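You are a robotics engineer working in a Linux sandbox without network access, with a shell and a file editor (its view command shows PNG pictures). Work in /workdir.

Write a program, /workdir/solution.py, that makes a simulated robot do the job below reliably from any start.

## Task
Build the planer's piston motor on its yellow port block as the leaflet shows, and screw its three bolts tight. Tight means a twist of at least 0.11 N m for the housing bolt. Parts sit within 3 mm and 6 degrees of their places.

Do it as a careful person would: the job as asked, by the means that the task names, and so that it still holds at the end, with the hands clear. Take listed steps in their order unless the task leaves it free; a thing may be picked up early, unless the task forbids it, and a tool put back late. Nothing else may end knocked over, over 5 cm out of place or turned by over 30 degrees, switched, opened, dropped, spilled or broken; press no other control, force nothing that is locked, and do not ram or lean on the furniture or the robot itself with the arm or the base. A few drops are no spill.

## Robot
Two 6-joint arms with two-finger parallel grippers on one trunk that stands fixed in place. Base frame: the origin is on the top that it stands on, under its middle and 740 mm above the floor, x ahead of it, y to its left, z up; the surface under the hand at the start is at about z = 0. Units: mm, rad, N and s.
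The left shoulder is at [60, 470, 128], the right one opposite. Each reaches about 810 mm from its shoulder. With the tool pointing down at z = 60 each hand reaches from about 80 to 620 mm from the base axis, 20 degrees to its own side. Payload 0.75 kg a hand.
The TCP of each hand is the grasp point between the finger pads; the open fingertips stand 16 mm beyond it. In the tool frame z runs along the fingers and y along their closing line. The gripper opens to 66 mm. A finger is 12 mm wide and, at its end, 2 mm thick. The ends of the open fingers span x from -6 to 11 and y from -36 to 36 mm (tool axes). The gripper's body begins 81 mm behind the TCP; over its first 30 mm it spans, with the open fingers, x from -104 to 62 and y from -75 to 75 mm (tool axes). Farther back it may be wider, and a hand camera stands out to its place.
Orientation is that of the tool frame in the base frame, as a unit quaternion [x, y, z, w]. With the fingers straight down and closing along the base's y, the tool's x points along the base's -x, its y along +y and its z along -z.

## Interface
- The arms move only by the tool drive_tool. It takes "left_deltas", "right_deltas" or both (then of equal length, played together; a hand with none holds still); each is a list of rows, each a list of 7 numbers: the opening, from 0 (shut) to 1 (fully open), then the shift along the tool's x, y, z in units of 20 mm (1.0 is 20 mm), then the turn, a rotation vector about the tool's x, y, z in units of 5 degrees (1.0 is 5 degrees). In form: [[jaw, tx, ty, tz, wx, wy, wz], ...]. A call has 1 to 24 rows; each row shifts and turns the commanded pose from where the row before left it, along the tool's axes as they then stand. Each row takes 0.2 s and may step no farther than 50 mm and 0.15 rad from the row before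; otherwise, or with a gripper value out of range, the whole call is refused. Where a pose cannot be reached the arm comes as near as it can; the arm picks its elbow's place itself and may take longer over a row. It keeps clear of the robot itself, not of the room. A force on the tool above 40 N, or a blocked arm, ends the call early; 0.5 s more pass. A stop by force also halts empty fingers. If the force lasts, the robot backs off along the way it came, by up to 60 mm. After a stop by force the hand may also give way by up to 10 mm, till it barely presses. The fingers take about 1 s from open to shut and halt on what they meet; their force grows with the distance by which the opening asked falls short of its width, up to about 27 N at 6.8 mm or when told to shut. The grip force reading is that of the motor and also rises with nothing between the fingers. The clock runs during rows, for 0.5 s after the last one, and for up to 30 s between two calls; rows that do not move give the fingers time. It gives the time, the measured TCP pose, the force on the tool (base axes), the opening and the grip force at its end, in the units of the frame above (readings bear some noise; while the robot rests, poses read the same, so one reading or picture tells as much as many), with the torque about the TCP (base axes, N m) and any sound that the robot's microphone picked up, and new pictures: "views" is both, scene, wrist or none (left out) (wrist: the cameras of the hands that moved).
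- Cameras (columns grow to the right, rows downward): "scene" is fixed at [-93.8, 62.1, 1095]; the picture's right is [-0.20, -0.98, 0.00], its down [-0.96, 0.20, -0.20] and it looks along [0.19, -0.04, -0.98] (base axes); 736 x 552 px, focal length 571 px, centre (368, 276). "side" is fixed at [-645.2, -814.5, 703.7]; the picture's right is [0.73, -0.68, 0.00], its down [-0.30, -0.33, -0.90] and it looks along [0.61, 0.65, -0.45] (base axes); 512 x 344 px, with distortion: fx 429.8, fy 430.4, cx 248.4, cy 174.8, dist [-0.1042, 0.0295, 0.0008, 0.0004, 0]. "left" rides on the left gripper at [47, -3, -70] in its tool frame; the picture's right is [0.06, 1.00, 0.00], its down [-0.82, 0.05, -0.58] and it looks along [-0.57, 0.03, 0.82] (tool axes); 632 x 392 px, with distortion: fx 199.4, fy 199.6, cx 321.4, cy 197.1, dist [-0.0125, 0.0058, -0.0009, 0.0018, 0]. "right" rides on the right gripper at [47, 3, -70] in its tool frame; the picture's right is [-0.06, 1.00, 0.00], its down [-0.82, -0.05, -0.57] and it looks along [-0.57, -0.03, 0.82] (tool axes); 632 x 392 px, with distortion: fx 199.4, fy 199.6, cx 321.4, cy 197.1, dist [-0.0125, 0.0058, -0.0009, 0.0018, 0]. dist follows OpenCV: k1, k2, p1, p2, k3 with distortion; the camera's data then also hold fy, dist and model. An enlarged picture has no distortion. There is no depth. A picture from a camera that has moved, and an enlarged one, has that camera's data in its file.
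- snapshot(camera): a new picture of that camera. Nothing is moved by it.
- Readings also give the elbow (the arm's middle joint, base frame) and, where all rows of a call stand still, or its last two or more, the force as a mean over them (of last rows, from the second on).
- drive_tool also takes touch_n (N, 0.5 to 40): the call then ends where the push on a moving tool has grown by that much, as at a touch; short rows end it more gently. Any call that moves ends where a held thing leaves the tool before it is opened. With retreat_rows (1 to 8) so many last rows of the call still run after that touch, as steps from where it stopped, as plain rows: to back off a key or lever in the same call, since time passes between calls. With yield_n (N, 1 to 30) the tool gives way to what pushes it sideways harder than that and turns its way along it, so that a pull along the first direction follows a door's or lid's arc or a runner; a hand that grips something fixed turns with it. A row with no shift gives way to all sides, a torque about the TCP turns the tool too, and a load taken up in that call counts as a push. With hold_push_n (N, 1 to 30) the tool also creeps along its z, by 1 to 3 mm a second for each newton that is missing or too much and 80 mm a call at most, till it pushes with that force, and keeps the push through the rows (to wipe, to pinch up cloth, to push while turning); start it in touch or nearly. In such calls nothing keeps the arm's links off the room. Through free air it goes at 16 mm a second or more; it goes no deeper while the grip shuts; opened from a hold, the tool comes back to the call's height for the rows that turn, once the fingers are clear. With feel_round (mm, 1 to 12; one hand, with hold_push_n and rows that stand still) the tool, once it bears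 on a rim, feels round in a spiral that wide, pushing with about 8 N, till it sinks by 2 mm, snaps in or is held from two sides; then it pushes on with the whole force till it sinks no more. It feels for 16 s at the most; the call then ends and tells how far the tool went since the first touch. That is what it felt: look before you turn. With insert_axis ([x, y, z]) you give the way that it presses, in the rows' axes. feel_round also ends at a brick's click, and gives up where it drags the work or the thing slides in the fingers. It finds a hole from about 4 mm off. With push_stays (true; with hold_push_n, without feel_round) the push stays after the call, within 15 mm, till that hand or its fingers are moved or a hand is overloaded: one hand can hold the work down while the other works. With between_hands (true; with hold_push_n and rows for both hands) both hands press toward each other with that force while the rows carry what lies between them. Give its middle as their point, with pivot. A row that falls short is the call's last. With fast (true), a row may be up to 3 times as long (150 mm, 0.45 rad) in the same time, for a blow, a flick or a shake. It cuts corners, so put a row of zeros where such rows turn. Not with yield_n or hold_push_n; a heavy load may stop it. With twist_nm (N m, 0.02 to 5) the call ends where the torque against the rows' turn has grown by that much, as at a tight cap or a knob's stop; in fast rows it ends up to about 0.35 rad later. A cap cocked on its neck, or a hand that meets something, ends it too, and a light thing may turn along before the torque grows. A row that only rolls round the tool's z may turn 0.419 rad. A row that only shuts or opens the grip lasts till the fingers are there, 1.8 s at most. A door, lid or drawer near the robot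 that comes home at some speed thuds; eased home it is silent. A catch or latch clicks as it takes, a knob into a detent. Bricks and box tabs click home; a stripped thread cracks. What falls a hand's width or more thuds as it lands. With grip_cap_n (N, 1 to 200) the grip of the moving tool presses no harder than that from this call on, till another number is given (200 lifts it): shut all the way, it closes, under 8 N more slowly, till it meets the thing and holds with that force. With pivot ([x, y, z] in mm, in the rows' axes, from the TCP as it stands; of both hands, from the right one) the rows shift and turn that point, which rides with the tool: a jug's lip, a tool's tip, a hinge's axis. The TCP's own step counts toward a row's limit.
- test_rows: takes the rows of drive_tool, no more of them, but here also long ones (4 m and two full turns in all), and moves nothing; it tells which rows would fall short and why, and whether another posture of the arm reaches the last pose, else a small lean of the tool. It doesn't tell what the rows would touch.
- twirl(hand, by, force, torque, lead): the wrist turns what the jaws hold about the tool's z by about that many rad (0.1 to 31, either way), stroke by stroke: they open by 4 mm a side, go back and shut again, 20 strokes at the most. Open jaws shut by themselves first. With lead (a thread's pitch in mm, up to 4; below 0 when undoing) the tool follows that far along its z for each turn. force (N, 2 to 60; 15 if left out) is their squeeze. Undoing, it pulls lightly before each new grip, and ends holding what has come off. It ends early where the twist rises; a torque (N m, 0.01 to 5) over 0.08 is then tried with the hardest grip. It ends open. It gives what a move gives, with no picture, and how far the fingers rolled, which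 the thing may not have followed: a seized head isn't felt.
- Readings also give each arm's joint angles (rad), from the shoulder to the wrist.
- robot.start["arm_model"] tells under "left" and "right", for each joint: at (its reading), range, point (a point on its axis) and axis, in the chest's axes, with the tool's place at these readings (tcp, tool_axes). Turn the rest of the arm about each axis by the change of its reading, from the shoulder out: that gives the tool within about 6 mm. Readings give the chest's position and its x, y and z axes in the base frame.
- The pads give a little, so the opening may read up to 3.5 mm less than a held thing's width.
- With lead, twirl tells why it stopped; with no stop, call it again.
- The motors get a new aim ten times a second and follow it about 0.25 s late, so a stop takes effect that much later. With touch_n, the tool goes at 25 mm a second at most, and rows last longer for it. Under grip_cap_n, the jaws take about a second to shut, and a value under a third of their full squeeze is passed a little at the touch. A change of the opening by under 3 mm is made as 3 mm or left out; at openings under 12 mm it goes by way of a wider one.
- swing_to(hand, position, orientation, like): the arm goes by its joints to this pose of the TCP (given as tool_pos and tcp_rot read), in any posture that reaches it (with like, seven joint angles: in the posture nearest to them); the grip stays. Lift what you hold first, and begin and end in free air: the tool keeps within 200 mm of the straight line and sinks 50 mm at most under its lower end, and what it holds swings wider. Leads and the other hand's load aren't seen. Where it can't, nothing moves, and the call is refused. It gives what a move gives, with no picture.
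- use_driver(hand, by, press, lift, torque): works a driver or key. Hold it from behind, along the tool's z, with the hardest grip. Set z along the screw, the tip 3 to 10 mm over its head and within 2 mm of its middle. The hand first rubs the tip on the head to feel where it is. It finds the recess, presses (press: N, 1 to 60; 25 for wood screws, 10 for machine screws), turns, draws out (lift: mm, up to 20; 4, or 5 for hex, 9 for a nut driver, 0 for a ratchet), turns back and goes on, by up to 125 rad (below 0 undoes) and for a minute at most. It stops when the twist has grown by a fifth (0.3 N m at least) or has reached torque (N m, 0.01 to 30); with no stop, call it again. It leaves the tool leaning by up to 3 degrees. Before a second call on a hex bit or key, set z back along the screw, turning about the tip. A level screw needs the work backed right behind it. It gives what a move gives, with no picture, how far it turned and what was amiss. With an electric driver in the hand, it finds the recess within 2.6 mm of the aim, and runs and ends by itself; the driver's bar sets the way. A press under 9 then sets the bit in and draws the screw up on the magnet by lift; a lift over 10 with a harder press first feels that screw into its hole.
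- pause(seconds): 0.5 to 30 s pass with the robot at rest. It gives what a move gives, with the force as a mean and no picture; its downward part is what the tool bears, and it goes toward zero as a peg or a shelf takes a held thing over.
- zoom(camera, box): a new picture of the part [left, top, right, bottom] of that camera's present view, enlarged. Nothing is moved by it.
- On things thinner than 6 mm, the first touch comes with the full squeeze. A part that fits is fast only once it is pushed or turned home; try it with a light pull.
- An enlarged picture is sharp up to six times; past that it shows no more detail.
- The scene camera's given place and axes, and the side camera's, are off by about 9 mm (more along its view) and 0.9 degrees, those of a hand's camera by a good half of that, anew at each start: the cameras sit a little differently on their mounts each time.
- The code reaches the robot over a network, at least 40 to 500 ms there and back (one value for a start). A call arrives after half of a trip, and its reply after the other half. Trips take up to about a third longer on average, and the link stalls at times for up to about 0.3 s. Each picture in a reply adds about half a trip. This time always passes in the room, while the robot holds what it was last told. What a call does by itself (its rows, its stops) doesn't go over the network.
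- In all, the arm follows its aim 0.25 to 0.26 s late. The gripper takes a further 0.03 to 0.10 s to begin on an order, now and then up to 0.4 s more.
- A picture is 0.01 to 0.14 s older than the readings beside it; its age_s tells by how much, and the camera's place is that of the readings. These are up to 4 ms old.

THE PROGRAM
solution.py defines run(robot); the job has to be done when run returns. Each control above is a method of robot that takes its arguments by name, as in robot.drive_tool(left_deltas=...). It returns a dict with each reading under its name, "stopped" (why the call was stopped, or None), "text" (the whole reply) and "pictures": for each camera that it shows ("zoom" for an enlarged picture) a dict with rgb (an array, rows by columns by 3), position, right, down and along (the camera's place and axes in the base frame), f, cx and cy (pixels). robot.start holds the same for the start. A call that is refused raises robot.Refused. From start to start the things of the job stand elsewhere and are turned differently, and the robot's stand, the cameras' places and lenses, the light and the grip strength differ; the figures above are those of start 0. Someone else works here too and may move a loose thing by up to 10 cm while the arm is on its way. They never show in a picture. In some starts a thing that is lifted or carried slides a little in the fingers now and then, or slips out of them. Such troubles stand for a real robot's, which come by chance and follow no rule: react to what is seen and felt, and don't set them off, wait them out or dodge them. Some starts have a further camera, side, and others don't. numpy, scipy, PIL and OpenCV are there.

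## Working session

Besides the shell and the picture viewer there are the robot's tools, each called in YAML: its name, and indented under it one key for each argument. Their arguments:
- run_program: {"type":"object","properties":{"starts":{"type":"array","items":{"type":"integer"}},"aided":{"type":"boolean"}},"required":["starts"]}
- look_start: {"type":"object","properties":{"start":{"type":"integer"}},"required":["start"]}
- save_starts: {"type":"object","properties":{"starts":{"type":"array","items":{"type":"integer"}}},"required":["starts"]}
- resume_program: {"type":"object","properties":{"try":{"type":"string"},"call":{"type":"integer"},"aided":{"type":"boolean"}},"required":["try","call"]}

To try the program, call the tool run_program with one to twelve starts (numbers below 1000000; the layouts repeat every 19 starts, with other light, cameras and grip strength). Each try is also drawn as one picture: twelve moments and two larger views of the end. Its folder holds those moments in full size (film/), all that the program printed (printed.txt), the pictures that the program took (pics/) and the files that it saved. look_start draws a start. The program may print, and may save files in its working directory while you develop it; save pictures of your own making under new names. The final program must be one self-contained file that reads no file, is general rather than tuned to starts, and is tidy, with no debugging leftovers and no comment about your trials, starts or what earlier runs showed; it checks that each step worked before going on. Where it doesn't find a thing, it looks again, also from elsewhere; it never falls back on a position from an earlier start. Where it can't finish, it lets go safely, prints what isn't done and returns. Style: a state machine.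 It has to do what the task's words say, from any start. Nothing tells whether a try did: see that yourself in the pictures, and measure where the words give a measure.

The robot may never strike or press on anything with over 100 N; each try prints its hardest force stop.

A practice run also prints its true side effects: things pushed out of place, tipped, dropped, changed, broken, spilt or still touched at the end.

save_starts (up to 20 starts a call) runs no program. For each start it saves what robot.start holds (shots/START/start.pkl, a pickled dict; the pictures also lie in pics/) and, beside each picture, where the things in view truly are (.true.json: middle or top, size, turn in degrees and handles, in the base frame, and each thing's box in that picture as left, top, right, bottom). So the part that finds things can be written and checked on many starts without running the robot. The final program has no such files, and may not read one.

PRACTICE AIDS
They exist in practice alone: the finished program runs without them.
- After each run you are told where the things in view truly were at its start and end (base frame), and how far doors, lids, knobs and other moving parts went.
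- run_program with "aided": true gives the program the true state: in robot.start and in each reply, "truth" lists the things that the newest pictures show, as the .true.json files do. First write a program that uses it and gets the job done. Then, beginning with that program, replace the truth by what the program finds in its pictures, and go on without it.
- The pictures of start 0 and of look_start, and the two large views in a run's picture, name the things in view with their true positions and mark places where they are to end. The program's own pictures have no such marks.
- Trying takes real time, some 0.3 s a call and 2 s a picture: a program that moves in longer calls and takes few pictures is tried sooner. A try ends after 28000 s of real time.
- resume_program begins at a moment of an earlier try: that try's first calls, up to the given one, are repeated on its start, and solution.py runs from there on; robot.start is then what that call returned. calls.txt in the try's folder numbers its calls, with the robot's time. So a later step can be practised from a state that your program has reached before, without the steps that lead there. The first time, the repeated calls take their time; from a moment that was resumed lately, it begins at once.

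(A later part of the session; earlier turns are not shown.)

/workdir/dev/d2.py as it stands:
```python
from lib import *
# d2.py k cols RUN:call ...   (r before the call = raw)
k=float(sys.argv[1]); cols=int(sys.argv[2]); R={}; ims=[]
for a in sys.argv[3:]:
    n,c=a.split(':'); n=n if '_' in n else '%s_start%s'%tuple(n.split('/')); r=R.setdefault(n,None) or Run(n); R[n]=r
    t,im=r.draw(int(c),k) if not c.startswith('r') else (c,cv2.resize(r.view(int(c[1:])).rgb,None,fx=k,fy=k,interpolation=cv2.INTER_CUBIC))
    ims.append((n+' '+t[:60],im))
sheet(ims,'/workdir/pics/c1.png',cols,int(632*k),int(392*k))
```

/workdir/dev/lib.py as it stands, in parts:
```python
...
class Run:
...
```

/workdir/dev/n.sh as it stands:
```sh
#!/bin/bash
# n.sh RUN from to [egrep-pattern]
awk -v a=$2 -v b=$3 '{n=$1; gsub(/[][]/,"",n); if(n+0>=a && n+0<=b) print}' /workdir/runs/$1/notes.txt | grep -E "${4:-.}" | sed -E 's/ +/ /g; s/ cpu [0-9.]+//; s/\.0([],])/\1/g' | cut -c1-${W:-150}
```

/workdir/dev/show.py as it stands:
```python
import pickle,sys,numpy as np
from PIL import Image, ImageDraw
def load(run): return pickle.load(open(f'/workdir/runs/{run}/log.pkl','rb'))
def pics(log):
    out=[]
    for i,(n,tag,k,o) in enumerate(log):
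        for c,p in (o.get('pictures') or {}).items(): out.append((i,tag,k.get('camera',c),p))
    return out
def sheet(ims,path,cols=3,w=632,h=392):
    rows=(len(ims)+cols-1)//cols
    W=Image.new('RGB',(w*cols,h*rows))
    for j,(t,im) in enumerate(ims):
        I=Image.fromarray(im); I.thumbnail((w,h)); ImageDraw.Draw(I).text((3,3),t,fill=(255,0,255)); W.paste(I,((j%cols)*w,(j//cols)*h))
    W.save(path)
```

```bash
cd /workdir; for s in 0 2 4 6 12 1 7 9; do echo == $s; grep -E "DROPPED|FAKED|TURNED|TROUBLE|CONFIRM|COMB|SWUNG|HOLD|GRASPED (motor|cyl)|PLACED|rehearsal" runs/055_start$s/notes.txt | cut -c1-170; done
```

```text
== 0
[54] HOLD motor housing 83/31/0.0 cost 0 crowd 0 head 315 lean 9 [208.78 322.08 101.17] tests 1
[68] GRASPED motor housing 30.4 [16.06  0.59 99.95] [ 4.98  8.63 64.75]
[73] DROPPED motor housing [198.48 307.94 222.  ]
[73] TROUBLE fit motor housing 1 Trouble('rehearsed drop')
[84] CONFIRM motor housing True [0.38 0.46] [223.32 336.56  49.01] 0 -> [237.16 352.62  48.22] 4
[85] HOLD motor housing 83/31/0.0 cost 0 crowd 0 head 330 lean 9 [236.91 355.19 100.31] tests 1
[97] GRASPED motor housing 31.0 [ 13.29  -1.45 100.24] [ 4.1   7.61 44.06]
[100] TROUBLE fit motor housing 1 Trouble('the place for the motor housing is not seen')
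[103] TROUBLE fit motor housing 1 Trouble('the place for the motor housing is not seen')
[106] TROUBLE fit motor housing 1 Trouble('the place for the motor housing is not seen')
== 2
[54] HOLD motor housing 83/31/0.0 cost 0 crowd 0 head 315 lean 9 [276.68 266.9  101.18] tests 1
[67] GRASPED motor housing 30.0 [ 14.27   0.04 100.23] [ 6.77  7.42 86.25]
[72] DROPPED motor housing [274.84 254.64 218.87]
[72] TROUBLE fit motor housing 1 Trouble('rehearsed drop')
[82] CONFIRM motor housing False [0.04 0.03] [277.29 291.56  49.  ] 0 -> [277.29 291.56  49.  ] 0
[90] CONFIRM motor housing False [0.06 0.06] [274.92 265.43  49.  ] 0 -> [274.92 265.43  49.  ] 0
[94] COMB [177. 192. 377. 392.] 0 [[243.0, 383.0, 39.0], [243.0, 383.0, 39.0], [243.0, 383.0, 39.0]]
[102] CONFIRM motor housing True [0.51 0.5 ] [242.66 382.69  38.66] 87 -> [242.28 382.64  38.84] 87
[106] HOLD motor housing 91/31/3.3 cost 15 crowd 0 head 308 lean 22 [213.92 418.99  55.08] tests 4
[119] TROUBLE fetch motor housing 1 Trouble('the hand is held up')
[128] CONFIRM motor housing True [0.51 0.5 ] [243.01 382.06  38.83] 87 -> [243.92 382.8   38.87] 87
[132] HOLD motor housing 91/31/2.8 cost 33 crowd 0 head 308 lean 33 [213.45 421.27  54.49] tests 4
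[145] TROUBLE fetch motor housing 1 Trouble('the hand is held up')
[155] CONFIRM motor housing True [0.51 0.51] [245.24 382.47  38.86] 88 -> [245.66 383.08  38.86] 88
[159] HOLD motor housing 91/31/3.3 cost 80 crowd 0 head 128 lean -22 [215.28 421.4   53.78] tests 4
[173] TROUBLE fetch motor housing 1 Trouble('the hand is held up')
== 4
[54] HOLD motor housing 83/31/0.0 cost 0 crowd 0 head 315 lean 9 [257.9  312.61 101.19] tests 1
[68] GRASPED motor housing 30.4 [ 14.86  -0.54 101.08] [ 6.95  7.28 82.78]
[73] DROPPED motor housing [266.76 315.45 227.24]
[73] TROUBLE fit motor housing 1 Trouble('rehearsed drop')
[83] CONFIRM motor housing False [0.07 0.02] [234.94 294.58  49.07] 0 -> [234.94 294.58  49.07] 0
[91] CONFIRM motor housing False [0.02 0.01] [256.11 311.25  49.07] 0 -> [256.11 311.25  49.07] 0
[95] COMB [135. 195. 335. 395.] 0 []
[99] COMB [135. 195. 335. 395.] -1.3 [[213.0, 222.0, 40.0]]
[107] CONFIRM motor housing False [0.25 0.3 ] [213.5  222.21  39.72] 94 -> [213.5  222.21  39.72] 94
[111] COMB [137. 157. 293. 313.] 0 []
[115] COMB [137. 313. 293. 470.] 0 []
[119] COMB [293. 157. 450. 313.] 0 []
[123] COMB [293. 313. 450. 470.] 0 []
[128] COMB [-20. 157. 137. 313.] 0 []
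[129] TROUBLE find motor housing 1 TimeoutError('dev cap')
    r=_comb(self,thing,area,floors,turn); note('COMB',np.round(area),turn,[np.round(apply(T,thing.shape.middle)).tolist() for T in r]); return r
== 6
[61] COMB [ -20. -470.  137. -313.] 0 []
[65] COMB [ -20. -313.  137. -157.] 0 []
[69] COMB [ -20. -157.  137.    0.] 0 []
[76] COMB [-20.   0. 137. 157.] 0 []
[80] COMB [-20. 157. 137. 313.] 0 [[72.0, 240.0, 9.0]]
[88] CONFIRM piston retainer True [0.71 0.62] [ 71.52 240.23   8.84] 5 -> [ 71.23 240.52  14.11] 0
[96] COMB [ -20. -470.  137. -313.] 0 []
[100] COMB [ -20. -313.  137. -157.] 0 []
[104] COMB [ -20. -157.  137.    0.] 0 []
[111] COMB [-20.   0. 137. 157.] 0 []
[115] COMB [-20. 157. 137. 313.] 0 [[70.0, 246.0, 26.0]]
[123] CONFIRM thrust plate False [0.23 0.37] [ 70.13 245.92  25.75] 17 -> [ 70.13 245.92  25.75] 17
[127] COMB [-20. 313. 137. 470.] 0 [[74.0, 332.0, 17.0], [73.0, 333.0, 25.0]]
[135] CONFIRM thrust plate True [0.69 0.47] [ 73.92 332.42  16.63] 3 -> [ 72.61 330.69  17.75] 1
[136] HOLD motor housing 83/31/0.0 cost 0 crowd 0 head 315 lean 9 [262.98 261.34 101.17] tests 1
[149] GRASPED motor housing 30.8 [14.34 -0.17 99.98] [ 5.92  7.99 72.09]
[154] DROPPED motor housing [264.23 246.34 220.48]
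[154] TROUBLE fit motor housing 1 Trouble('rehearsed drop')
[164] CONFIRM motor housing True [0.36 0.65] [260.46 282.76  49.07] 0 -> [263.3  307.37  46.21] 1
[165] HOLD motor housing 83/31/0.0 cost 0 crowd 0 head 330 lean 9 [262.41 307.82  98.37] tests 1
[178] GRASPED motor housing 30.8 [ 16.24   0.25 100.39] [ 10.19   6.31 117.73]
[214] PLACED motor housing [ 0.15  0.45 -0.17] [0.29 0.04 0.05]
== 12
[54] HOLD motor housing 83/31/0.0 cost 0 crowd 0 head 330 lean 9 [279.21 311.06 101.16] tests 1
[68] GRASPED motor housing 30.4 [ 15.21  -0.06 100.68] [ 3.92  8.7  47.68]
[73] DROPPED motor housing [269.74 302.69 224.05]
[73] TROUBLE fit motor housing 1 Trouble('rehearsed drop')
[84] CONFIRM motor housing False [0.02 0.01] [286.3  336.62  49.08] 0 -> [286.3  336.62  49.08] 0
[92] CONFIRM motor housing False [0.01 0.  ] [273.41 310.42  49.08] 0 -> [273.41 310.42  49.08] 0
[96] COMB [186. 237. 386. 437.] 0 [[416.0, 380.0, 39.0]]
[104] CONFIRM motor housing True [0.45 0.41] [416.18 379.79  39.26] 86 -> [415.75 380.12  38.89] 86
[105] HOLD motor housing 91/31/3.3 cost 87 crowd 12 head 181 lean 22 [461.81 381.25  55.82] tests 1
[128] TROUBLE fetch motor housing 1 Trouble('stopped in row 19 (left hand): the held thing left the tool; the commanded pose is now the measured one')
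[140] CONFIRM motor housing False [0.05 0.06] [422.45 378.32  38.88] 86 -> [422.45 378.32  38.91] 87
[144] COMB [322. 278. 522. 478.] 0 [[468.0, 378.0, 57.0], [467.0, 378.0, 58.0], [467.0, 378.0, 57.0]]
[152] CONFIRM motor housing True [0.49 0.54] [467.53 378.36  57.26] 2 -> [467.99 378.36  57.31] 2
[153] HOLD motor housing 83/31/0.0 cost 0 crowd 0 head 345 lean 9 [465.67 379.03 109.45] tests 1
[166] GRASPED motor housing 30.8 [ 11.42  -0.09 100.95] [ 10.06   1.46 161.88]
[169] TROUBLE fit motor housing 1 Trouble('the place for the motor housing is not seen')
[172] TROUBLE fit motor housing 1 Trouble('the place for the motor housing is not seen')
== 1
[54] HOLD valve plate -1/59/0.0 cost 0 crowd 0 head -90 lean 0 [ 74.13 143.17  30.13] tests 1
[77] PLACED valve plate [0.12 0.44 0.26] [-0.01  0.02 -0.18]
[78] HOLD cylinder barrel 24/60/0.0 cost 0 crowd 0 head 285 lean 0 [177.86 164.48  42.18] tests 1
[90] GRASPED cylinder barrel 59.5 [ 1.27  0.08 42.58] [-0.1  -0.15 97.28]
[95] DROPPED cylinder barrel [189.75 181.37 169.25]
[95] TROUBLE fit cylinder barrel 7 Trouble('rehearsed drop')
[111] CONFIRM cylinder barrel True [0.25 0.35 0.63] [198.23 195.02  23.94] 0 -> [217.64 219.13  24.01] 0
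[112] HOLD cylinder barrel 24/60/0.0 cost 2 crowd 2 head 285 lean 0 [218.03 217.68  42.16] tests 1
[125] GRASPED cylinder barrel 59.5 [ 1.68  0.04 42.43] [ 0.06  0.15 90.96]
[141] PLACED cylinder barrel [-0.14 -0.28  0.38] [-0.2  -0.16  0.05]
[142] HOLD ball guide 1/28/0.0 cost 0 crowd 0 head 300 lean 0 [259.56 166.51  19.08] tests 1
[166] PLACED ball guide [ 0.14 -0.85 -0.75] [-0.48 -0.2   0.  ]
[167] HOLD piston retainer -2/60/0.0 cost 0 crowd 0 head -90 lean 0 [ 71.46 232.21  29.15] tests 1
[195] PLACED piston retainer [ 0.14  0.52 -0.53] [-0.12 -0.05  0.05]
[199] HOLD piston 41/14/0.0 cost 0 crowd 0 head 75 lean 0 [ 150.71 -168.93   63.18] tests 1
[230] FAKED turn 19.9
[234] TURNED -20.2 to -0.0
[234] PLACED piston [-0.02  0.24 -0.62] [-0.13 -0.05 -0.31]
[235] HOLD piston 41/14/0.0 cost 0 crowd 0 head 75 lean 0 [ 150.15 -214.93   63.17] tests 1
[263] FAKED turn -18.3
[267] TURNED 18.6 to -0.5
[267] PLACED piston [ 0.02  0.34 -0.38] [-0.01  0.07  0.28]
[268] HOLD piston 41/14/0.0 cost 0 crowd 0 head 60 lean 0 [ 149.96 -261.07   63.16] tests 1
[294] FAKED turn 21.2
[298] TURNED -21.6 to -0.7
[298] PLACED piston [ 0.3   0.42 -0.72] [-0.1  -0.02 -0.23]
[299] HOLD piston 41/14/0.0 cost 0 crowd 0 head 75 lean 0 [ 104.71 -168.37   63.13] tests 1
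[321] FAKED turn 16.9
[325] TURNED -16.9 to 0.4
[325] TROUBLE check piston 1 IndexError('list index out of range')
[325] PLACED piston [ 0.04  0.42 -0.59] [-0.05 -0.05  0.07]
== 7
[54] HOLD valve plate -1/59/0.0 cost 0 crowd 0 head 270 lean 0 [ 81.39 143.55  30.12] tests 1
[77] PLACED valve plate [ 0.19 -0.02 -0.16] [-0.16  0.1   0.05]
[78] HOLD cylinder barrel 24/60/0.0 cost 0 crowd 0 head 300 lean 0 [204.34 165.76  42.19] tests 1
[83] TROUBLE fetch cylinder barrel 7 Trouble('the cylinder barrel is not where it should be')
[92] CONFIRM cylinder barrel False [0. 0.] [203.87 166.87  23.97] 0 -> [203.87 166.87  23.97] 0
[96] COMB [104.  67. 304. 267.] 0 [[196.0, 257.0, 25.0]]
[104] CONFIRM cylinder barrel True [0.64 0.62] [196.42 257.23  25.43] 2 -> [197.34 257.53  25.18] 0
[105] HOLD cylinder barrel 24/60/0.0 cost 0 crowd 0 head 300 lean 0 [198.09 256.23  43.33] tests 1
[117] GRASPED cylinder barrel 59.5 [ 0.7   0.07 43.  ] [-0.    0.12 88.21]
[122] DROPPED cylinder barrel [205.65 251.19 170.36]
[122] TROUBLE fit cylinder barrel 7 Trouble('rehearsed drop')
[132] CONFIRM cylinder barrel False [0.32 0.31] [207.33 267.19  24.3 ] 0 -> [207.33 267.19  24.3 ] 0
[140] CONFIRM cylinder barrel False [0.03 0.05] [197.31 257.35  24.3 ] 0 -> [197.31 257.35  24.3 ] 0
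[144] COMB [107. 167. 307. 367.] 0 [[209.0, 303.0, 26.0]]
[152] CONFIRM cylinder barrel True [0.63 0.65] [209.46 302.64  25.8 ] 7 -> [208.73 302.32  26.42] 0
[153] HOLD cylinder barrel 24/60/0.0 cost 0 crowd 0 head 315 lean 0 [209.79 301.26  44.57] tests 1
[165] GRASPED cylinder barrel 59.5 [ 1.46  0.34 42.72] [-0.16  0.57 98.25]
[177] PLACED cylinder barrel [ 0.09 -0.21  0.5 ] [ 0.    0.05 -0.05]
[178] HOLD ball guide 1/28/0.0 cost 0 crowd 0 head 300 lean 0 [274.68 165.15  19.06] tests 1
[204] PLACED ball guide [-0.02  0.04 -0.75] [-0.74 -0.24 -0.11]
[205] HOLD piston retainer -2/60/0.0 cost 0 crowd 0 head 270 lean 0 [ 84.87 234.08  29.16] tests 1
[230] PLACED piston retainer [-0.46  0.02 -0.46] [ 0.05 -0.23  0.15]
[234] HOLD piston 41/14/0.0 cost 0 crowd 0 head 75 lean 0 [ 161.18 -168.18   63.19] tests 1
[258] FAKED turn 9.6
[262] TURNED -10.9 to -0.6
[262] PLACED piston [ 0.14  0.21 -0.68] [-0.14 -0.01 -0.78]
[263] HOLD piston 41/14/0.0 cost 0 crowd 0 head 75 lean 0 [ 161.48 -214.18   63.19] tests 1
[290] FAKED turn -23.6
[294] TURNED 22.5 to -2.7
[294] PLACED piston [ 0.25 -0.03 -1.08] [-0.05 -0.09 -1.11]
[295] HOLD piston 41/14/0.0 cost 0 crowd 0 head 60 lean 0 [ 162.14 -260.33   63.19] tests 1
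[321] FAKED turn -9.0
[325] TURNED 10.4 to -0.7
[325] PLACED piston [-0.1   0.35 -0.8 ] [-0.    0.15  1.22]
[326] HOLD piston 41/14/0.0 cost 0 crowd 0 head 75 lean 0 [ 115.18 -168.49   63.1 ] tests 1
[351] FAKED turn -19.8
[352] TROUBLE fit piston 1 TimeoutError('dev cap')
== 9
[54] HOLD valve plate -1/59/0.0 cost 0 crowd 0 head -90 lean 0 [ 77.4  149.75  30.13] tests 1
[80] PLACED valve plate [ 0.28 -0.19  0.02] [-0.11  0.07 -0.51]
[81] HOLD cylinder barrel 24/60/0.0 cost 0 crowd 0 head 285 lean 0 [169.64 148.82  42.17] tests 1
[94] GRASPED cylinder barrel 59.3 [ 1.26  0.13 41.98] [ 0.13  0.23 93.75]
[99] DROPPED cylinder barrel [164.27 149.73 173.02]
[99] TROUBLE fit cylinder barrel 7 Trouble('rehearsed drop')
[110] CONFIRM cylinder barrel True [0.39 0.65] [178.29 156.33  23.96] 0 -> [201.95 168.06  23.81] 0
[111] HOLD cylinder barrel 24/60/0.0 cost 0 crowd 0 head 300 lean 0 [202.7  166.76  41.96] tests 1
[123] GRASPED cylinder barrel 59.5 [ 1.46  0.13 42.25] [  0.51   0.49 107.18]
[134] PLACED cylinder barrel [-0.09  0.12  0.21] [-0.13 -0.09 -0.31]
[135] HOLD ball guide 1/28/0.0 cost 2 crowd 0 head 255 lean 0 [277.87 178.99  19.06] tests 1
[162] PLACED ball guide [ 0.16 -0.46 -0.83] [-0.54 -0.12 -0.2 ]
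[163] HOLD piston retainer -2/60/0.0 cost 0 crowd 0 head -90 lean 0 [ 73.43 237.45  29.14] tests 1
[187] PLACED piston retainer [ 0.12  0.17 -0.66] [ 0.19 -0.28 -0.16]
[191] HOLD piston 41/14/0.0 cost 0 crowd 0 head 75 lean 0 [ 153.37 -162.84   63.2 ] tests 1
[217] FAKED turn 18.0
[221] TURNED -18.4 to -0.8
[221] PLACED piston [-0.08  0.31 -1.17] [-0.03 -0.05  0.  ]
[222] HOLD piston 41/14/0.0 cost 0 crowd 0 head 75 lean 0 [ 153.13 -208.84   63.21] tests 1
[247] FAKED turn 9.6
[251] TURNED -9.8 to -1.4
[251] PLACED piston [ 0.19  0.39 -1.37] [-0.08  0.01 -0.29]
[252] HOLD piston 41/14/0.0 cost 0 crowd 0 head 75 lean 0 [ 152.89 -254.84   63.22] tests 1
[277] FAKED turn 24.8
[281] TURNED -25.1 to -1.1
[281] PLACED piston [ 0.23  0.44 -1.19] [-0.1  -0.08 -0.47]
[282] HOLD piston 41/14/0.0 cost 0 crowd 0 head 90 lean 0 [ 106.98 -162.54   63.1 ] tests 1
[308] FAKED turn 16.4
[312] TURNED -16.3 to -0.1
[312] TROUBLE check piston 1 IndexError('list index out of range')
[312] PLACED piston [-0.17  0.19 -1.14] [-0.02 -0.11  0.12]
```

```bash
cd /workdir; W=170 dev/n.sh 055_start0 74 107 | cut -c1-170; cd dev; python3 d2.py 1 3 055/0:100 055/0:103 055/0:97 055/12:169 055/12:172 055/6:181
```

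```text
[75] mv l n 1 dq [ 0 -3 -14 -2 15 -9] mm [ 0.2 -0.6 -1.7] tcp [198.6 307.4 225.4] contact
[75] STATE find motor housing 1 t=177
[78] mv l n 20 dq [-611 -280 179 532 -292 1304] mm [-0.5 0.6 -0.5] tcp [195. 348.4 195.5] 
[80] fit motor housing f 440 sup 0.66 mer 0.38 d [-53.22 18.02 0.05] [ 0.36 0.26 40.79] chi 8.3
[82] mv l n 15 dq [ -302 43 -10 -83 -31 -1368] mm [-0.6 -0.1 -0.5] tcp [230.6 381.3 195.6] 
[84] fit motor housing f 431 sup 0.66 mer 0.46 d [9.08 5.36 0.94] [-0.08 0.15 0.22] chi 7.1
[84] CONFIRM motor housing True [0.38 0.46] [223.32 336.56 49.01] 0 -> [237.16 352.62 48.22] 4
[84] STATE fetch motor housing 1 t=197
[85] HOLD motor housing 83/31/0.0 cost 0 crowd 0 head 330 lean 9 [236.91 355.19 100.31] tests 1
[87] mv l n 13 dq [ 106 -28 150 6 -301 1113] mm [ 0.2 -0.6 -0.6] tcp [237.1 354.7 160.3] 
[88] fit motor housing f 366 sup 0.66 mer 0.55 d [-5.59 4.81 -1.7 ] [-0.17 0.97 0.46] chi 5.3
[89] mv l n 3 dq [ -37 50 95 7 -129 -43] mm [-0.9 0.8 1.9] tcp [239.1 356.3 126.6] 
[90] fit motor housing f 341 sup 0.58 mer 0.52 d [-0.96 2.3 0.45] [-0.2 0.18 0.43] chi 4.1
[91] mv l n 1 dq [-28 18 11 17 -28 -6] mm [-0.2 -0.6 0.6] tcp [241. 356.9 119. ] 
[92] mv l n 3 dq [ -3 33 47 0 -77 -2] mm [-0.4 -0.6 -0.6] tcp [240.8 356.8 99.1] 
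[93] fit motor housing f 304 sup 0.54 mer 0.47 d [-0.92 1.82 0.59] [-0.02 0.02 0.27] chi 4.0
[94] mv l n 1 dq [-26 0 0 16 -4 -18] mm [ 0.2 -0.1 0.1] tcp [242.7 359. 98.2] 
[96] fit motor housing f 304 sup 0.55 mer 0.54 d [ 1.39 -0.67 0.23] [-0.65 -0.64 0.28] chi 2.0
[96] fit motor housing f 304 sup 0.55 mer 0.54 d [ 1.38 -0.67 0.23] [-0.65 -0.64 0.28] chi 1.9
[97] mv l n 6 dq [ 0 -57 -105 0 162 -1] mm [-0.4 -0.3 -2.1] tcp [242.2 358.8 136.2] contact
[97] GRASPED motor housing 31.0 [ 13.29 -1.45 100.24] [ 4.1 7.61 44.06]
[97] STATE fit motor housing 1 t=220
[99] mv l n 22 dq [ 708 928 -1365 -3 441 -91] mm [ 1.4 -1.7 -2.5] tcp [213.3 0.2 232.9] 
[100] fit motor housing f 302 sup 0.59 mer 0.59 d [0.55 0.05 0.15] [ 0.03 -0.32 -0.14] chi 0.7
[100] fit motor housing f 302 sup 0.59 mer 0.59 d [0.55 0.04 0.15] [ 0.03 -0.32 -0.14] chi 0.7
[100] fit port block f 302 sup 0.11 mer 0.09 d [-1.57 -4.31 8.56] [-1.18 0.06 0.96] chi 2.1
[100] TROUBLE fit motor housing 1 Trouble('the place for the motor housing is not seen')
[100] STATE recover motor housing 1 t=228
[101] mv l n 2 dq [ 0 8 -47 0 39 0] mm [ 0.4 -0.4 -0.3] tcp [213.6 -0.2 242.6] contact
[101] STATE fit motor housing 1 t=232
[102] mv l n 3 dq [ 1 -27 70 3 -52 8] mm [ 1. -1.9 -5.3] tcp [212.8 0. 229.9] 
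[103] fit motor housing f 302 sup 0.58 mer 0.58 d [ 0.01 -0.01 -0.03] [-0.01 -0.01 -0.01] chi 0.0
[103] fit motor housing f 302 sup 0.58 mer 0.58 d [ 0.01 -0.01 -0.02] [-0.01 -0.02 -0. ] chi 0.0
[103] fit port block f 302 sup 0.11 mer 0.09 d [-4.32 -3.95 8.33] [-1.21 0.64 1.24] chi 1.9
[103] TROUBLE fit motor housing 1 Trouble('the place for the motor housing is not seen')
[103] STATE recover motor housing 1 t=234
[104] mv l n 2 dq [ 0 8 -46 0 38 0] mm [ 0. -0.2 -1.2] tcp [212.8 -0.1 238.7] contact
[104] STATE fit motor housing 1 t=238
[105] mv l n 3 dq [ 1 -21 47 -2 -34 3] mm [ 0.7 -1.2 -0.7] tcp [212.6 0.8 234.4] 
[106] fit motor housing f 302 sup 0.59 mer 0.59 d [0.02 0. 0.02] [-0.01 -0.02 -0.01] chi 0.0
[106] fit motor housing f 302 sup 0.59 mer 0.59 d [0.02 0. 0.02] [-0.01 -0.02 -0.01] chi 0.0
[106] fit port block f 302 sup 0.10 mer 0.08 d [-3.36 -5.25 17.49] [-1.97 0.13 0.97] chi 2.1
[106] TROUBLE fit motor housing 1 Trouble('the place for the motor housing is not seen')Traceback (most recent call last):
  File "/workdir/dev/d2.py", line 6, in <module>
    t,im=r.draw(int(c),k) if not c.startswith('r') else (c,cv2.resize(r.view(int(c[1:])).rgb,None,fx=k,fy=k,interpolation=cv2.INTER_CUBIC))
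         ~~~~~~^^^^^^^^^^
  File "/workdir/dev/lib.py", line 19, in draw
    v=s.view(call); im=cv2.resize(v.rgb,None,fx=k,fy=k,interpolation=cv2.INTER_CUBIC); t=str(call)
  File "/workdir/dev/lib.py", line 14, in view
    p=dict(s.by[call][4]['cam']); p['rgb']=np.array(Image.open(s.files[call]).convert('RGB')); v=View(p); v.call=call
           ~~~~~~~~~~~~~^^^^^^^
KeyError: 'cam'
```

View /workdir/pics/c1.png

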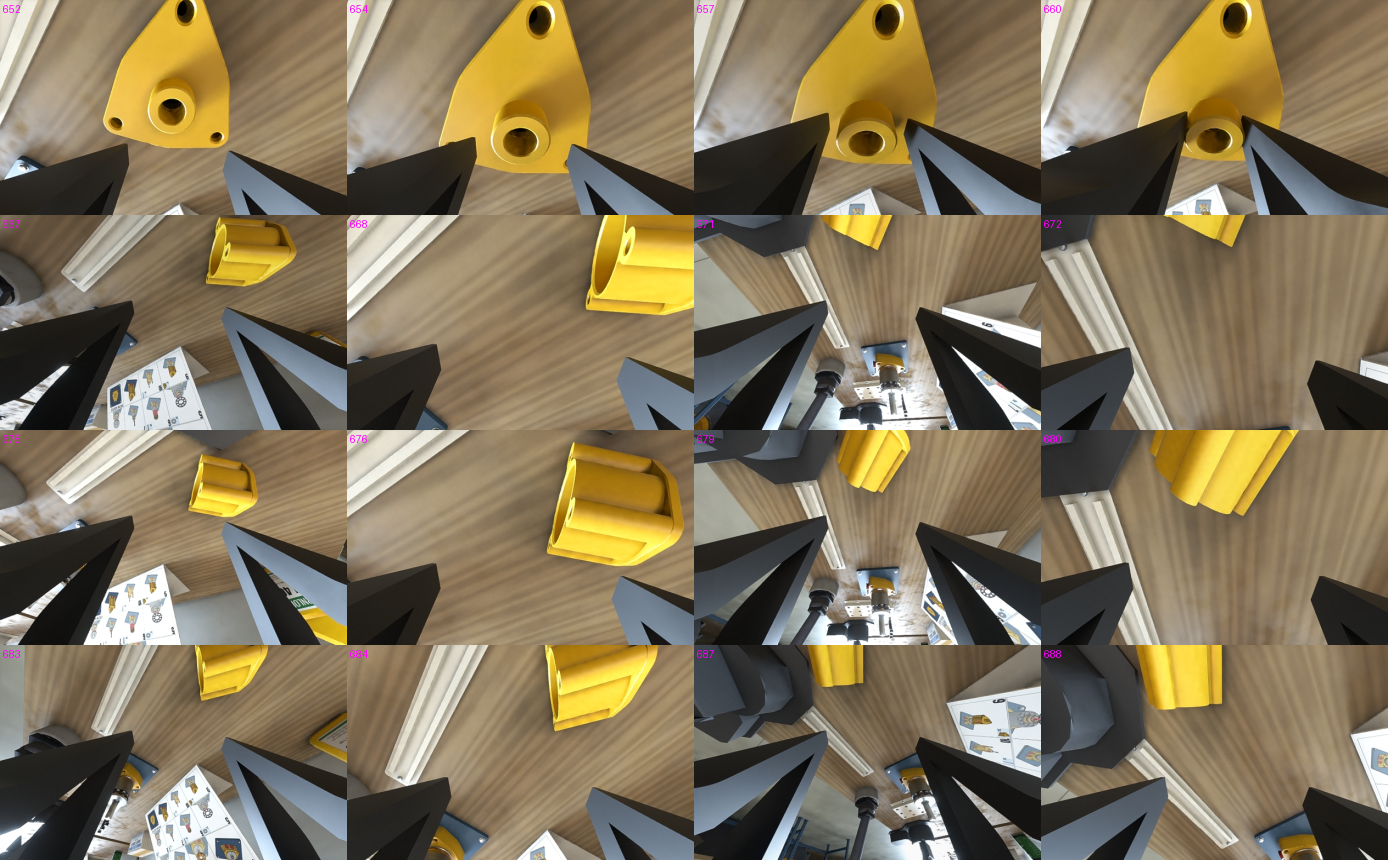

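```bash
cd /workdir; W=170 dev/n.sh 055_start12 104 172 | grep -v "fit motor housing f.*mer -" | awk '!/fit /||NR%1==0' | grep -vE "^\[(144|140|136)\] fit" | cut -c1-150 | tail -75; cd dev; python3 d2.py 0.8 3 055/0:100 055/0:103 055/12:169 055/12:172 055/6:181 055/2:113
```

```text
[104] fit motor housing f 474 sup 0.43 mer 0.41 d [ 0.22 -0.01 -1.62] [ 0.32 -0.34 -0.24] chi 1.8
[104] CONFIRM motor housing True [0.45 0.41] [416.18 379.79 39.26] 86 -> [415.75 380.12 38.89] 86
[104] STATE fetch motor housing 1 t=252
[105] HOLD motor housing 91/31/3.3 cost 87 crowd 12 head 181 lean 22 [461.81 381.25 55.82] tests 1
[108] mv l n 21 dq [ -57 752 -801 81 419 -2022] mm [ 1.6 1.3 -1.2] tcp [463.4 382.6 157.5] 
[109] fit motor housing f 362 sup 0.50 mer 0.44 d [-2.99 -2.21 -3.53] [-0.4 -1.72 0.44] chi 3.8
[110] mv l n 1 dq [ 3 12 19 -4 -8 3] mm [0.4 0.9 1.6] tcp [463.5 381.8 154.8] 
[111] mv l n 1 dq [ 2 8 28 0 -31 0] mm [-0.1 -0.5 0.3] tcp [463.1 380.4 143.3] 
[112] mv l n 1 dq [ -2 6 25 0 -31 -2] mm [-0.3 -0.2 -0.6] tcp [462.8 380.8 132.3] 
[113] mv l n 1 dq [ 0 8 20 -1 -27 -3] mm [-0.8 1. 0.5] tcp [462.3 382. 123.2] 
[114] fit motor housing f 385 sup 0.46 mer 0.44 d [ 0.09 -0.12 0.85] [-0.22 -0.28 0.12] chi 2.2
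[115] mv l n 1 dq [ 0 13 0 4 -9 0] mm [1.1 0. 2.2] tcp [465.1 380.8 119.6] 
[116] mv l n 1 dq [ 0 0 6 0 -2 0] mm [-0.7 0.1 -0.6] tcp [463.2 381.2 117.5] 
[117] mv l n 2 dq [ 3 19 11 -4 -23 1] mm [-1.1 -1.2 0.3] tcp [463.1 379.4 105.6] 
[118] mv l n 2 dq [ -3 13 20 -2 -35 -5] mm [-0.2 -0.7 -2.5] tcp [464.1 380. 90.7] 
[119] mv l n 2 dq [ -3 8 19 2 -30 -4] mm [ 1.3 0.4 -0.7] tcp [465.4 381. 80.3] 
[120] mv l n 2 dq [ 2 9 24 -1 -33 2] mm [0.7 0.6 0.6] tcp [464.9 381.2 69.6] 
[121] mv l n 2 dq [ 2 14 22 -1 -36 -2] mm [ 2.5 0.3 -0.1] tcp [466.7 380.9 56.7] 
[122] fit motor housing f 314 sup 0.46 mer 0.46 d [ 0.21 0.11 -0.16] [-0.28 0.12 0.12] chi 1.5
[123] mv l n 1 dq [0 0 5 5 4 0] mm [-0.1 -0.5 -0.2] tcp [464.4 380.1 55.4] 
[125] fit motor housing f 304 sup 0.50 mer 0.49 d [-0.12 -1.29 -0.14] [-0.96 0.12 0.11] chi 1.3
[125] fit motor housing f 304 sup 0.49 mer 0.49 d [-0.12 -1.3 -0.16] [-0.99 0.11 0.13] chi 1.3
[127] drive_tool STOPPED stopped in row 19 (left hand): the held thing left the tool; the commanded pose is now the measured one
[128] TROUBLE fetch motor housing 1 Trouble('stopped in row 19 (left hand): the held thing left the tool; the commanded pose is now the measured one')
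[128] STATE recover motor housing 1 t=292
[130] mv l n 1 dq [ 0 -4 -14 0 17 0] mm [0.1 0.2 6.1] tcp [461.4 379.5 154.8] contact
[130] STATE find motor housing 1 t=295
[134] mv l n 45 dq [ 134 -499 492 -21 -61 3297] mm [-0.2 0.4 0.1] tcp [318.5 377.2 186. ] 
[138] mv l n 14 dq [ -96 -27 37 -6 -22 -1297] mm [-0.7 -0.3 0. ] tcp [318. 405.3 185.9] 
[140] CONFIRM motor housing False [0.05 0.06] [422.45 378.32 38.88] 86 -> [422.45 378.32 38.91] 87
[142] mv l n 11 dq [ 39 92 -239 0 137 934] mm [-2. -0.8 -0.5] tcp [343.8 386.1 234.5] 
[144] COMB [322. 278. 522. 478.] 0 [[468, 378, 57], [467, 378, 58], [467, 378, 57]]
[146] mv l n 6 dq [ 50 -35 151 0 -126 379] mm [ 1.5 0.3 -1.2] tcp [330.3 376.3 203. ] 
[148] fit motor housing f 584 sup 0.49 mer 0.49 d [-0.9 0.13 0.14] [ 0.08 -0.15 -0.15] chi 0.1
[150] mv l n 14 dq [ -97 -32 43 -1 -21 -1303] mm [-0.2 0.7 0.7] tcp [328.4 406.1 204.9] 
[152] fit motor housing f 533 sup 0.54 mer 0.54 d [ 1.56 -0.36 -0.82] [ 0.06 -0.09 0.22] chi 1.2
[152] CONFIRM motor housing True [0.49 0.54] [467.53 378.36 57.26] 2 -> [467.99 378.36 57.31] 2
[152] STATE fetch motor housing 1 t=369
[153] HOLD motor housing 83/31/0.0 cost 0 crowd 0 head 345 lean 9 [465.67 379.03 109.45] tests 1
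[155] mv l n 10 dq [ -15 370 -270 5 -263 836] mm [-2.1 -0. 0.2] tcp [463.6 379. 169.9] 
[156] fit motor housing f 354 sup 0.52 mer 0.50 d [-1.04 -0.73 -3.5 ] [-0.07 0.04 -0.25] chi 2.1
[157] mv l n 3 dq [ -2 37 87 -2 -127 -8] mm [-0.2 -0.6 1. ] tcp [463.8 379.1 134.4] 
[158] fit motor housing f 334 sup 0.49 mer 0.49 d [ 0.04 -0.11 -0.72] [-0.11 -0.11 -0.07] chi 0.9
[159] mv l n 1 dq [ 0 14 0 -3 -2 0] mm [-0.2 0.7 1.6] tcp [464.1 380.2 130.4] 
[160] mv l n 3 dq [ 0 18 48 3 -73 2] mm [ 0.9 -0.5 0.1] tcp [464.9 379.1 110.1] 
[161] fit motor housing f 299 sup 0.44 mer 0.44 d [-0.13 -0.08 -0.82] [0.07 0.01 0.02] chi 1.1
[162] mv l n 1 dq [ 0 0 6 -2 -4 0] mm [-0.4 1.1 -0.9] tcp [463.3 380.7 107.9] 
[163] mv l n 1 dq [ 0 0 -3 5 2 0] mm [-0. 0.3 0.1] tcp [463.7 380.1 109. ] 
[165] fit motor housing f 297 sup 0.49 mer 0.49 d [ 0.12 0.06 -0.16] [ 0.06 -0.08 0.13] chi 0.2
[165] fit motor housing f 297 sup 0.50 mer 0.50 d [ 0.11 0.07 -0.16] [ 0.07 -0.07 0.12] chi 0.2
[166] mv l n 5 dq [ 0 -40 -87 -1 126 1] mm [ 1.8 -1.8 -3.1] tcp [465.1 378. 146. ] contact
[166] GRASPED motor housing 30.8 [ 11.42 -0.09 100.95] [ 10.06 1.46 161.88]
[166] STATE fit motor housing 1 t=389
[168] mv l n 24 dq [1045 271 -696 -2 452 -48] mm [ 1. -0.7 -2. ] tcp [206.9 2. 233.5] 
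[169] fit motor housing f 297 sup 0.56 mer 0.56 d [-0.04 -0. 0.34] [ 0.1 0.11 -0.18] chi 0.5
[169] fit motor housing f 297 sup 0.56 mer 0.56 d [-0.05 -0. 0.35] [ 0.1 0.11 -0.18] chi 0.3
[169] fit port block f 297 sup 0.27 mer 0.24 d [ -2.4 -10.33 10.95] [-2.13 0.12 0.1 ] chi 2.9
[169] TROUBLE fit motor housing 1 Trouble('the place for the motor housing is not seen')
[169] STATE recover motor housing 1 t=396
[170] mv l n 2 dq [ 0 9 -48 0 39 1] mm [ 0.2 -0.2 -1.1] tcp [207.1 1.7 242.5] contact
[170] STATE fit motor housing 1 t=400
[171] mv l n 3 dq [ 3 -22 60 -3 -48 1] mm [ 0.6 0.8 -3.5] tcp [206.4 3.7 231.7] 
[172] fit motor housing f 297 sup 0.56 mer 0.56 d [-0.06 -0.02 0.02] [-0.02 0.04 -0.01] chi 0.1
[172] fit motor housing f 297 sup 0.56 mer 0.56 d [-0.07 -0.02 0.02] [-0.02 0.04 -0.02] chi 0.1
[172] fit port block f 297 sup 0.25 mer 0.22 d [-2.65 -9.45 10.35] [-2.21 0.53 -0.46] chi 2.4
[172] TROUBLE fit motor housing 1 Trouble('the place for the motor housing is not seen')Traceback (most recent call last):
  File "/workdir/dev/d2.py", line 6, in <module>
    t,im=r.draw(int(c),k) if not c.startswith('r') else (c,cv2.resize(r.view(int(c[1:])).rgb,None,fx=k,fy=k,interpolation=cv2.INTER_CUBIC))
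         ~~~~~~^^^^^^^^^^
  File "/workdir/dev/lib.py", line 19, in draw
    v=s.view(call); im=cv2.resize(v.rgb,None,fx=k,fy=k,interpolation=cv2.INTER_CUBIC); t=str(call)
  File "/workdir/dev/lib.py", line 14, in view
    p=dict(s.by[call][4]['cam']); p['rgb']=np.array(Image.open(s.files[call]).convert('RGB')); v=View(p); v.call=call
           ~~~~~~~~~~~~~^^^^^^^
KeyError: 'cam'
```

```bash
cd /workdir; W=170 dev/n.sh 055_start2 106 146 | cut -c1-150
```

```text
[106] HOLD motor housing 91/31/3.3 cost 15 crowd 0 head 308 lean 22 [213.92 418.99 55.08] tests 4
[108] mv l n 6 dq [-391 -292 300 332 -220 -18] mm [ 0.2 0. -0.2] tcp [214. 419. 158.] 
[109] fit motor housing f 346 sup 0.54 mer 0.53 d [ 0.08 0.42 -1.41] [-0.04 -0.25 -0.29] chi 1.2
[110] mv l n 1 dq [ -9 5 41 15 -44 -22] mm [-0.8 0. 0.8] tcp [213.9 418.7 147. ] 
[111] mv l n 1 dq [ 3 15 36 3 -46 -12] mm [-1.4 0.1 -0.3] tcp [213.2 418.8 133.9] 
[112] mv l n 1 dq [ 4 20 32 5 -48 -13] mm [-1.3 -0.3 0.3] tcp [213.3 418.4 122.6] 
[113] fit motor housing f 364 sup 0.50 mer 0.50 d [ 0.27 -0.05 -0.25] [ 0.14 -0.17 -0.02] chi 1.2
[114] mv l n 1 dq [ 0 0 18 4 -28 0] mm [-0. 0.1 0.2] tcp [214.1 418.5 117.7] 
[115] mv l n 2 dq [ 3 27 31 7 -47 -25] mm [1.6 0.1 0.2] tcp [216.2 418.6 105.6] 
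[116] mv l n 2 dq [ 1 17 37 9 -47 -21] mm [-0.2 -0.9 -0.6] tcp [214.4 417.5 92.4] 
[117] mv l n 2 dq [-10 25 33 17 -52 -33] mm [ 0.4 -0.1 -0.7] tcp [215. 418.3 80. ] 
[118] mv l n 2 dq [ -1 24 34 17 -58 -35] mm [0.7 0. 0.9] tcp [215.3 418.4 69.3] 
[119] mv l n 2 dq [ 0 40 33 23 -64 -32] mm [0.6 0. 9.4] tcp [215.3 418.1 65.4] 
[119] TROUBLE fetch motor housing 1 Trouble('the hand is held up')
[119] STATE recover motor housing 1 t=268
[120] mv l n 8 dq [ 0 -131 -245 -75 352 154] mm [ 0.7 -0.5 1.3] tcp [216. 417.6 151.2] contact
[120] STATE find motor housing 1 t=271
[122] mv l n 15 dq [ 563 229 -267 -333 224 1386] mm [ 0.3 -1.3 -4.9] tcp [213.7 385.2 181.1] 
[124] fit motor housing f 374 sup 0.51 mer 0.51 d [-1.07 2.05 2.76] [ 0.38 0.68 -4.83] chi 0.6
[126] mv l n 15 dq [ -184 26 -21 -10 -19 -1375] mm [ 0.9 -0.3 -3.1] tcp [237.3 411.8 182.8] 
[128] fit motor housing f 438 sup 0.55 mer 0.50 d [ 0.92 -1.7 -1.38] [-0.36 -1.03 0.25] chi 3.4
[128] CONFIRM motor housing True [0.51 0.5 ] [243.01 382.06 38.83] 87 -> [243.92 382.8 38.87] 87
[128] STATE fetch motor housing 1 t=286
[132] HOLD motor housing 91/31/2.8 cost 33 crowd 0 head 308 lean 33 [213.45 421.27 54.49] tests 4
[134] mv l n 11 dq [-718 -361 373 573 -150 -377] mm [ 0.2 0.1 -0.9] tcp [213.7 421.4 155.9] 
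[135] fit motor housing f 379 sup 0.51 mer 0.51 d [ 0.73 -0. -1.05] [ 0.14 -0.23 -0.05] chi 0.7
[136] mv l n 1 dq [ 5 9 36 7 -39 -18] mm [ 1.2 0.8 -0.5] tcp [215.1 421.8 143.5] 
[137] mv l n 1 dq [ 2 7 35 7 -32 -17] mm [ 0.3 0.7 -0.6] tcp [214.2 421.7 131.7] 
[138] mv l n 1 dq [ 5 17 32 8 -37 -26] mm [-0.2 -0.6 -1.2] tcp [213.7 420.3 119.5] 
[139] fit motor housing f 354 sup 0.48 mer 0.46 d [-0.29 -0.17 -0.45] [-0.27 -0.38 0.2 ] chi 2.4
[140] mv l n 1 dq [ 0 28 0 0 -8 -8] mm [0.3 1.1 0.5] tcp [215.2 422.1 116.8] 
[141] mv l n 1 dq [0 0 0 3 4 0] mm [-0. 0.4 -0.1] tcp [214.8 421.6 117. ] 
[142] mv l n 2 dq [ 4 14 40 15 -52 -35] mm [-0.6 0.8 -0.3] tcp [214.2 421.8 104.4] 
[143] mv l n 2 dq [ 14 27 33 14 -57 -31] mm [1. 0.5 0.3] tcp [215.8 421.5 92.6] 
[144] mv l n 2 dq [ 3 27 36 18 -52 -44] mm [0.7 1.1 1.2] tcp [215.5 422.1 81.2] 
[145] mv l n 2 dq [ 11 39 36 25 -64 -40] mm [ 1.1 1.1 10. ] tcp [216.1 421.8 77.7] 
[145] TROUBLE fetch motor housing 1 Trouble('the hand is held up')
[145] STATE recover motor housing 1 t=308
[146] mv l n 6 dq [ 0 -123 -211 -83 273 210] mm [-1.7 -1.9 4.2] tcp [214.5 419.9 154. ] contact
[146] STATE find motor housing 1 t=311
```

```bash
cd /workdir/dev; python3 d2.py 0.8 3 055/0:100 055/12:169 055/12:125 055/2:113 055/2:139 055/12:165; python3 - <<'EOF'
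from lib import *
r=Run('055_start2')
for c in (117,118,119,144,145):
    e=r.by[c][4]; print(c,e['left_force'],e['left_tool_pos'],e['left_joint angles'],e['left_elbow'],e.get('text','')[:200])
EOF
sed -n '119p;145p' ../runs/055_start2/calls.txt
```

```text
117 [3.6, 0.1, -0.3] [215.0, 422.3, 76.9] [-0.047, -0.766, 0.0, 2.754, 0.344, 0.955, -1.094] [-105.1, 462.0, 385.0] 
118 [1.0, -0.3, -0.7] [215.0, 422.2, 66.3] [-0.049, -0.744, 0.0, 2.786, 0.361, 0.897, -1.133] [-99.0, 462.2, 388.9] 
119 [-0.7, 1.5, 3.5] [215.1, 421.9, 62.3] [-0.045, -0.733, 0.0, 2.796, 0.368, 0.878, -1.134] [-96.0, 463.0, 391.0] 
144 [-0.5, -0.9, 0.1] [211.9, 424.7, 76.2] [-0.391, -0.799, 0.0, 2.829, 0.616, 1.044, -1.567] [-100.2, 404.1, 380.0] 
145 [-2.0, 0.5, 2.9] [212.4, 424.4, 72.7] [-0.389, -0.792, 0.0, 2.841, 0.627, 1.023, -1.58] [-99.1, 405.0, 381.2] 
119 268.2 s drive_tool
145 307.9 s drive_tool
```

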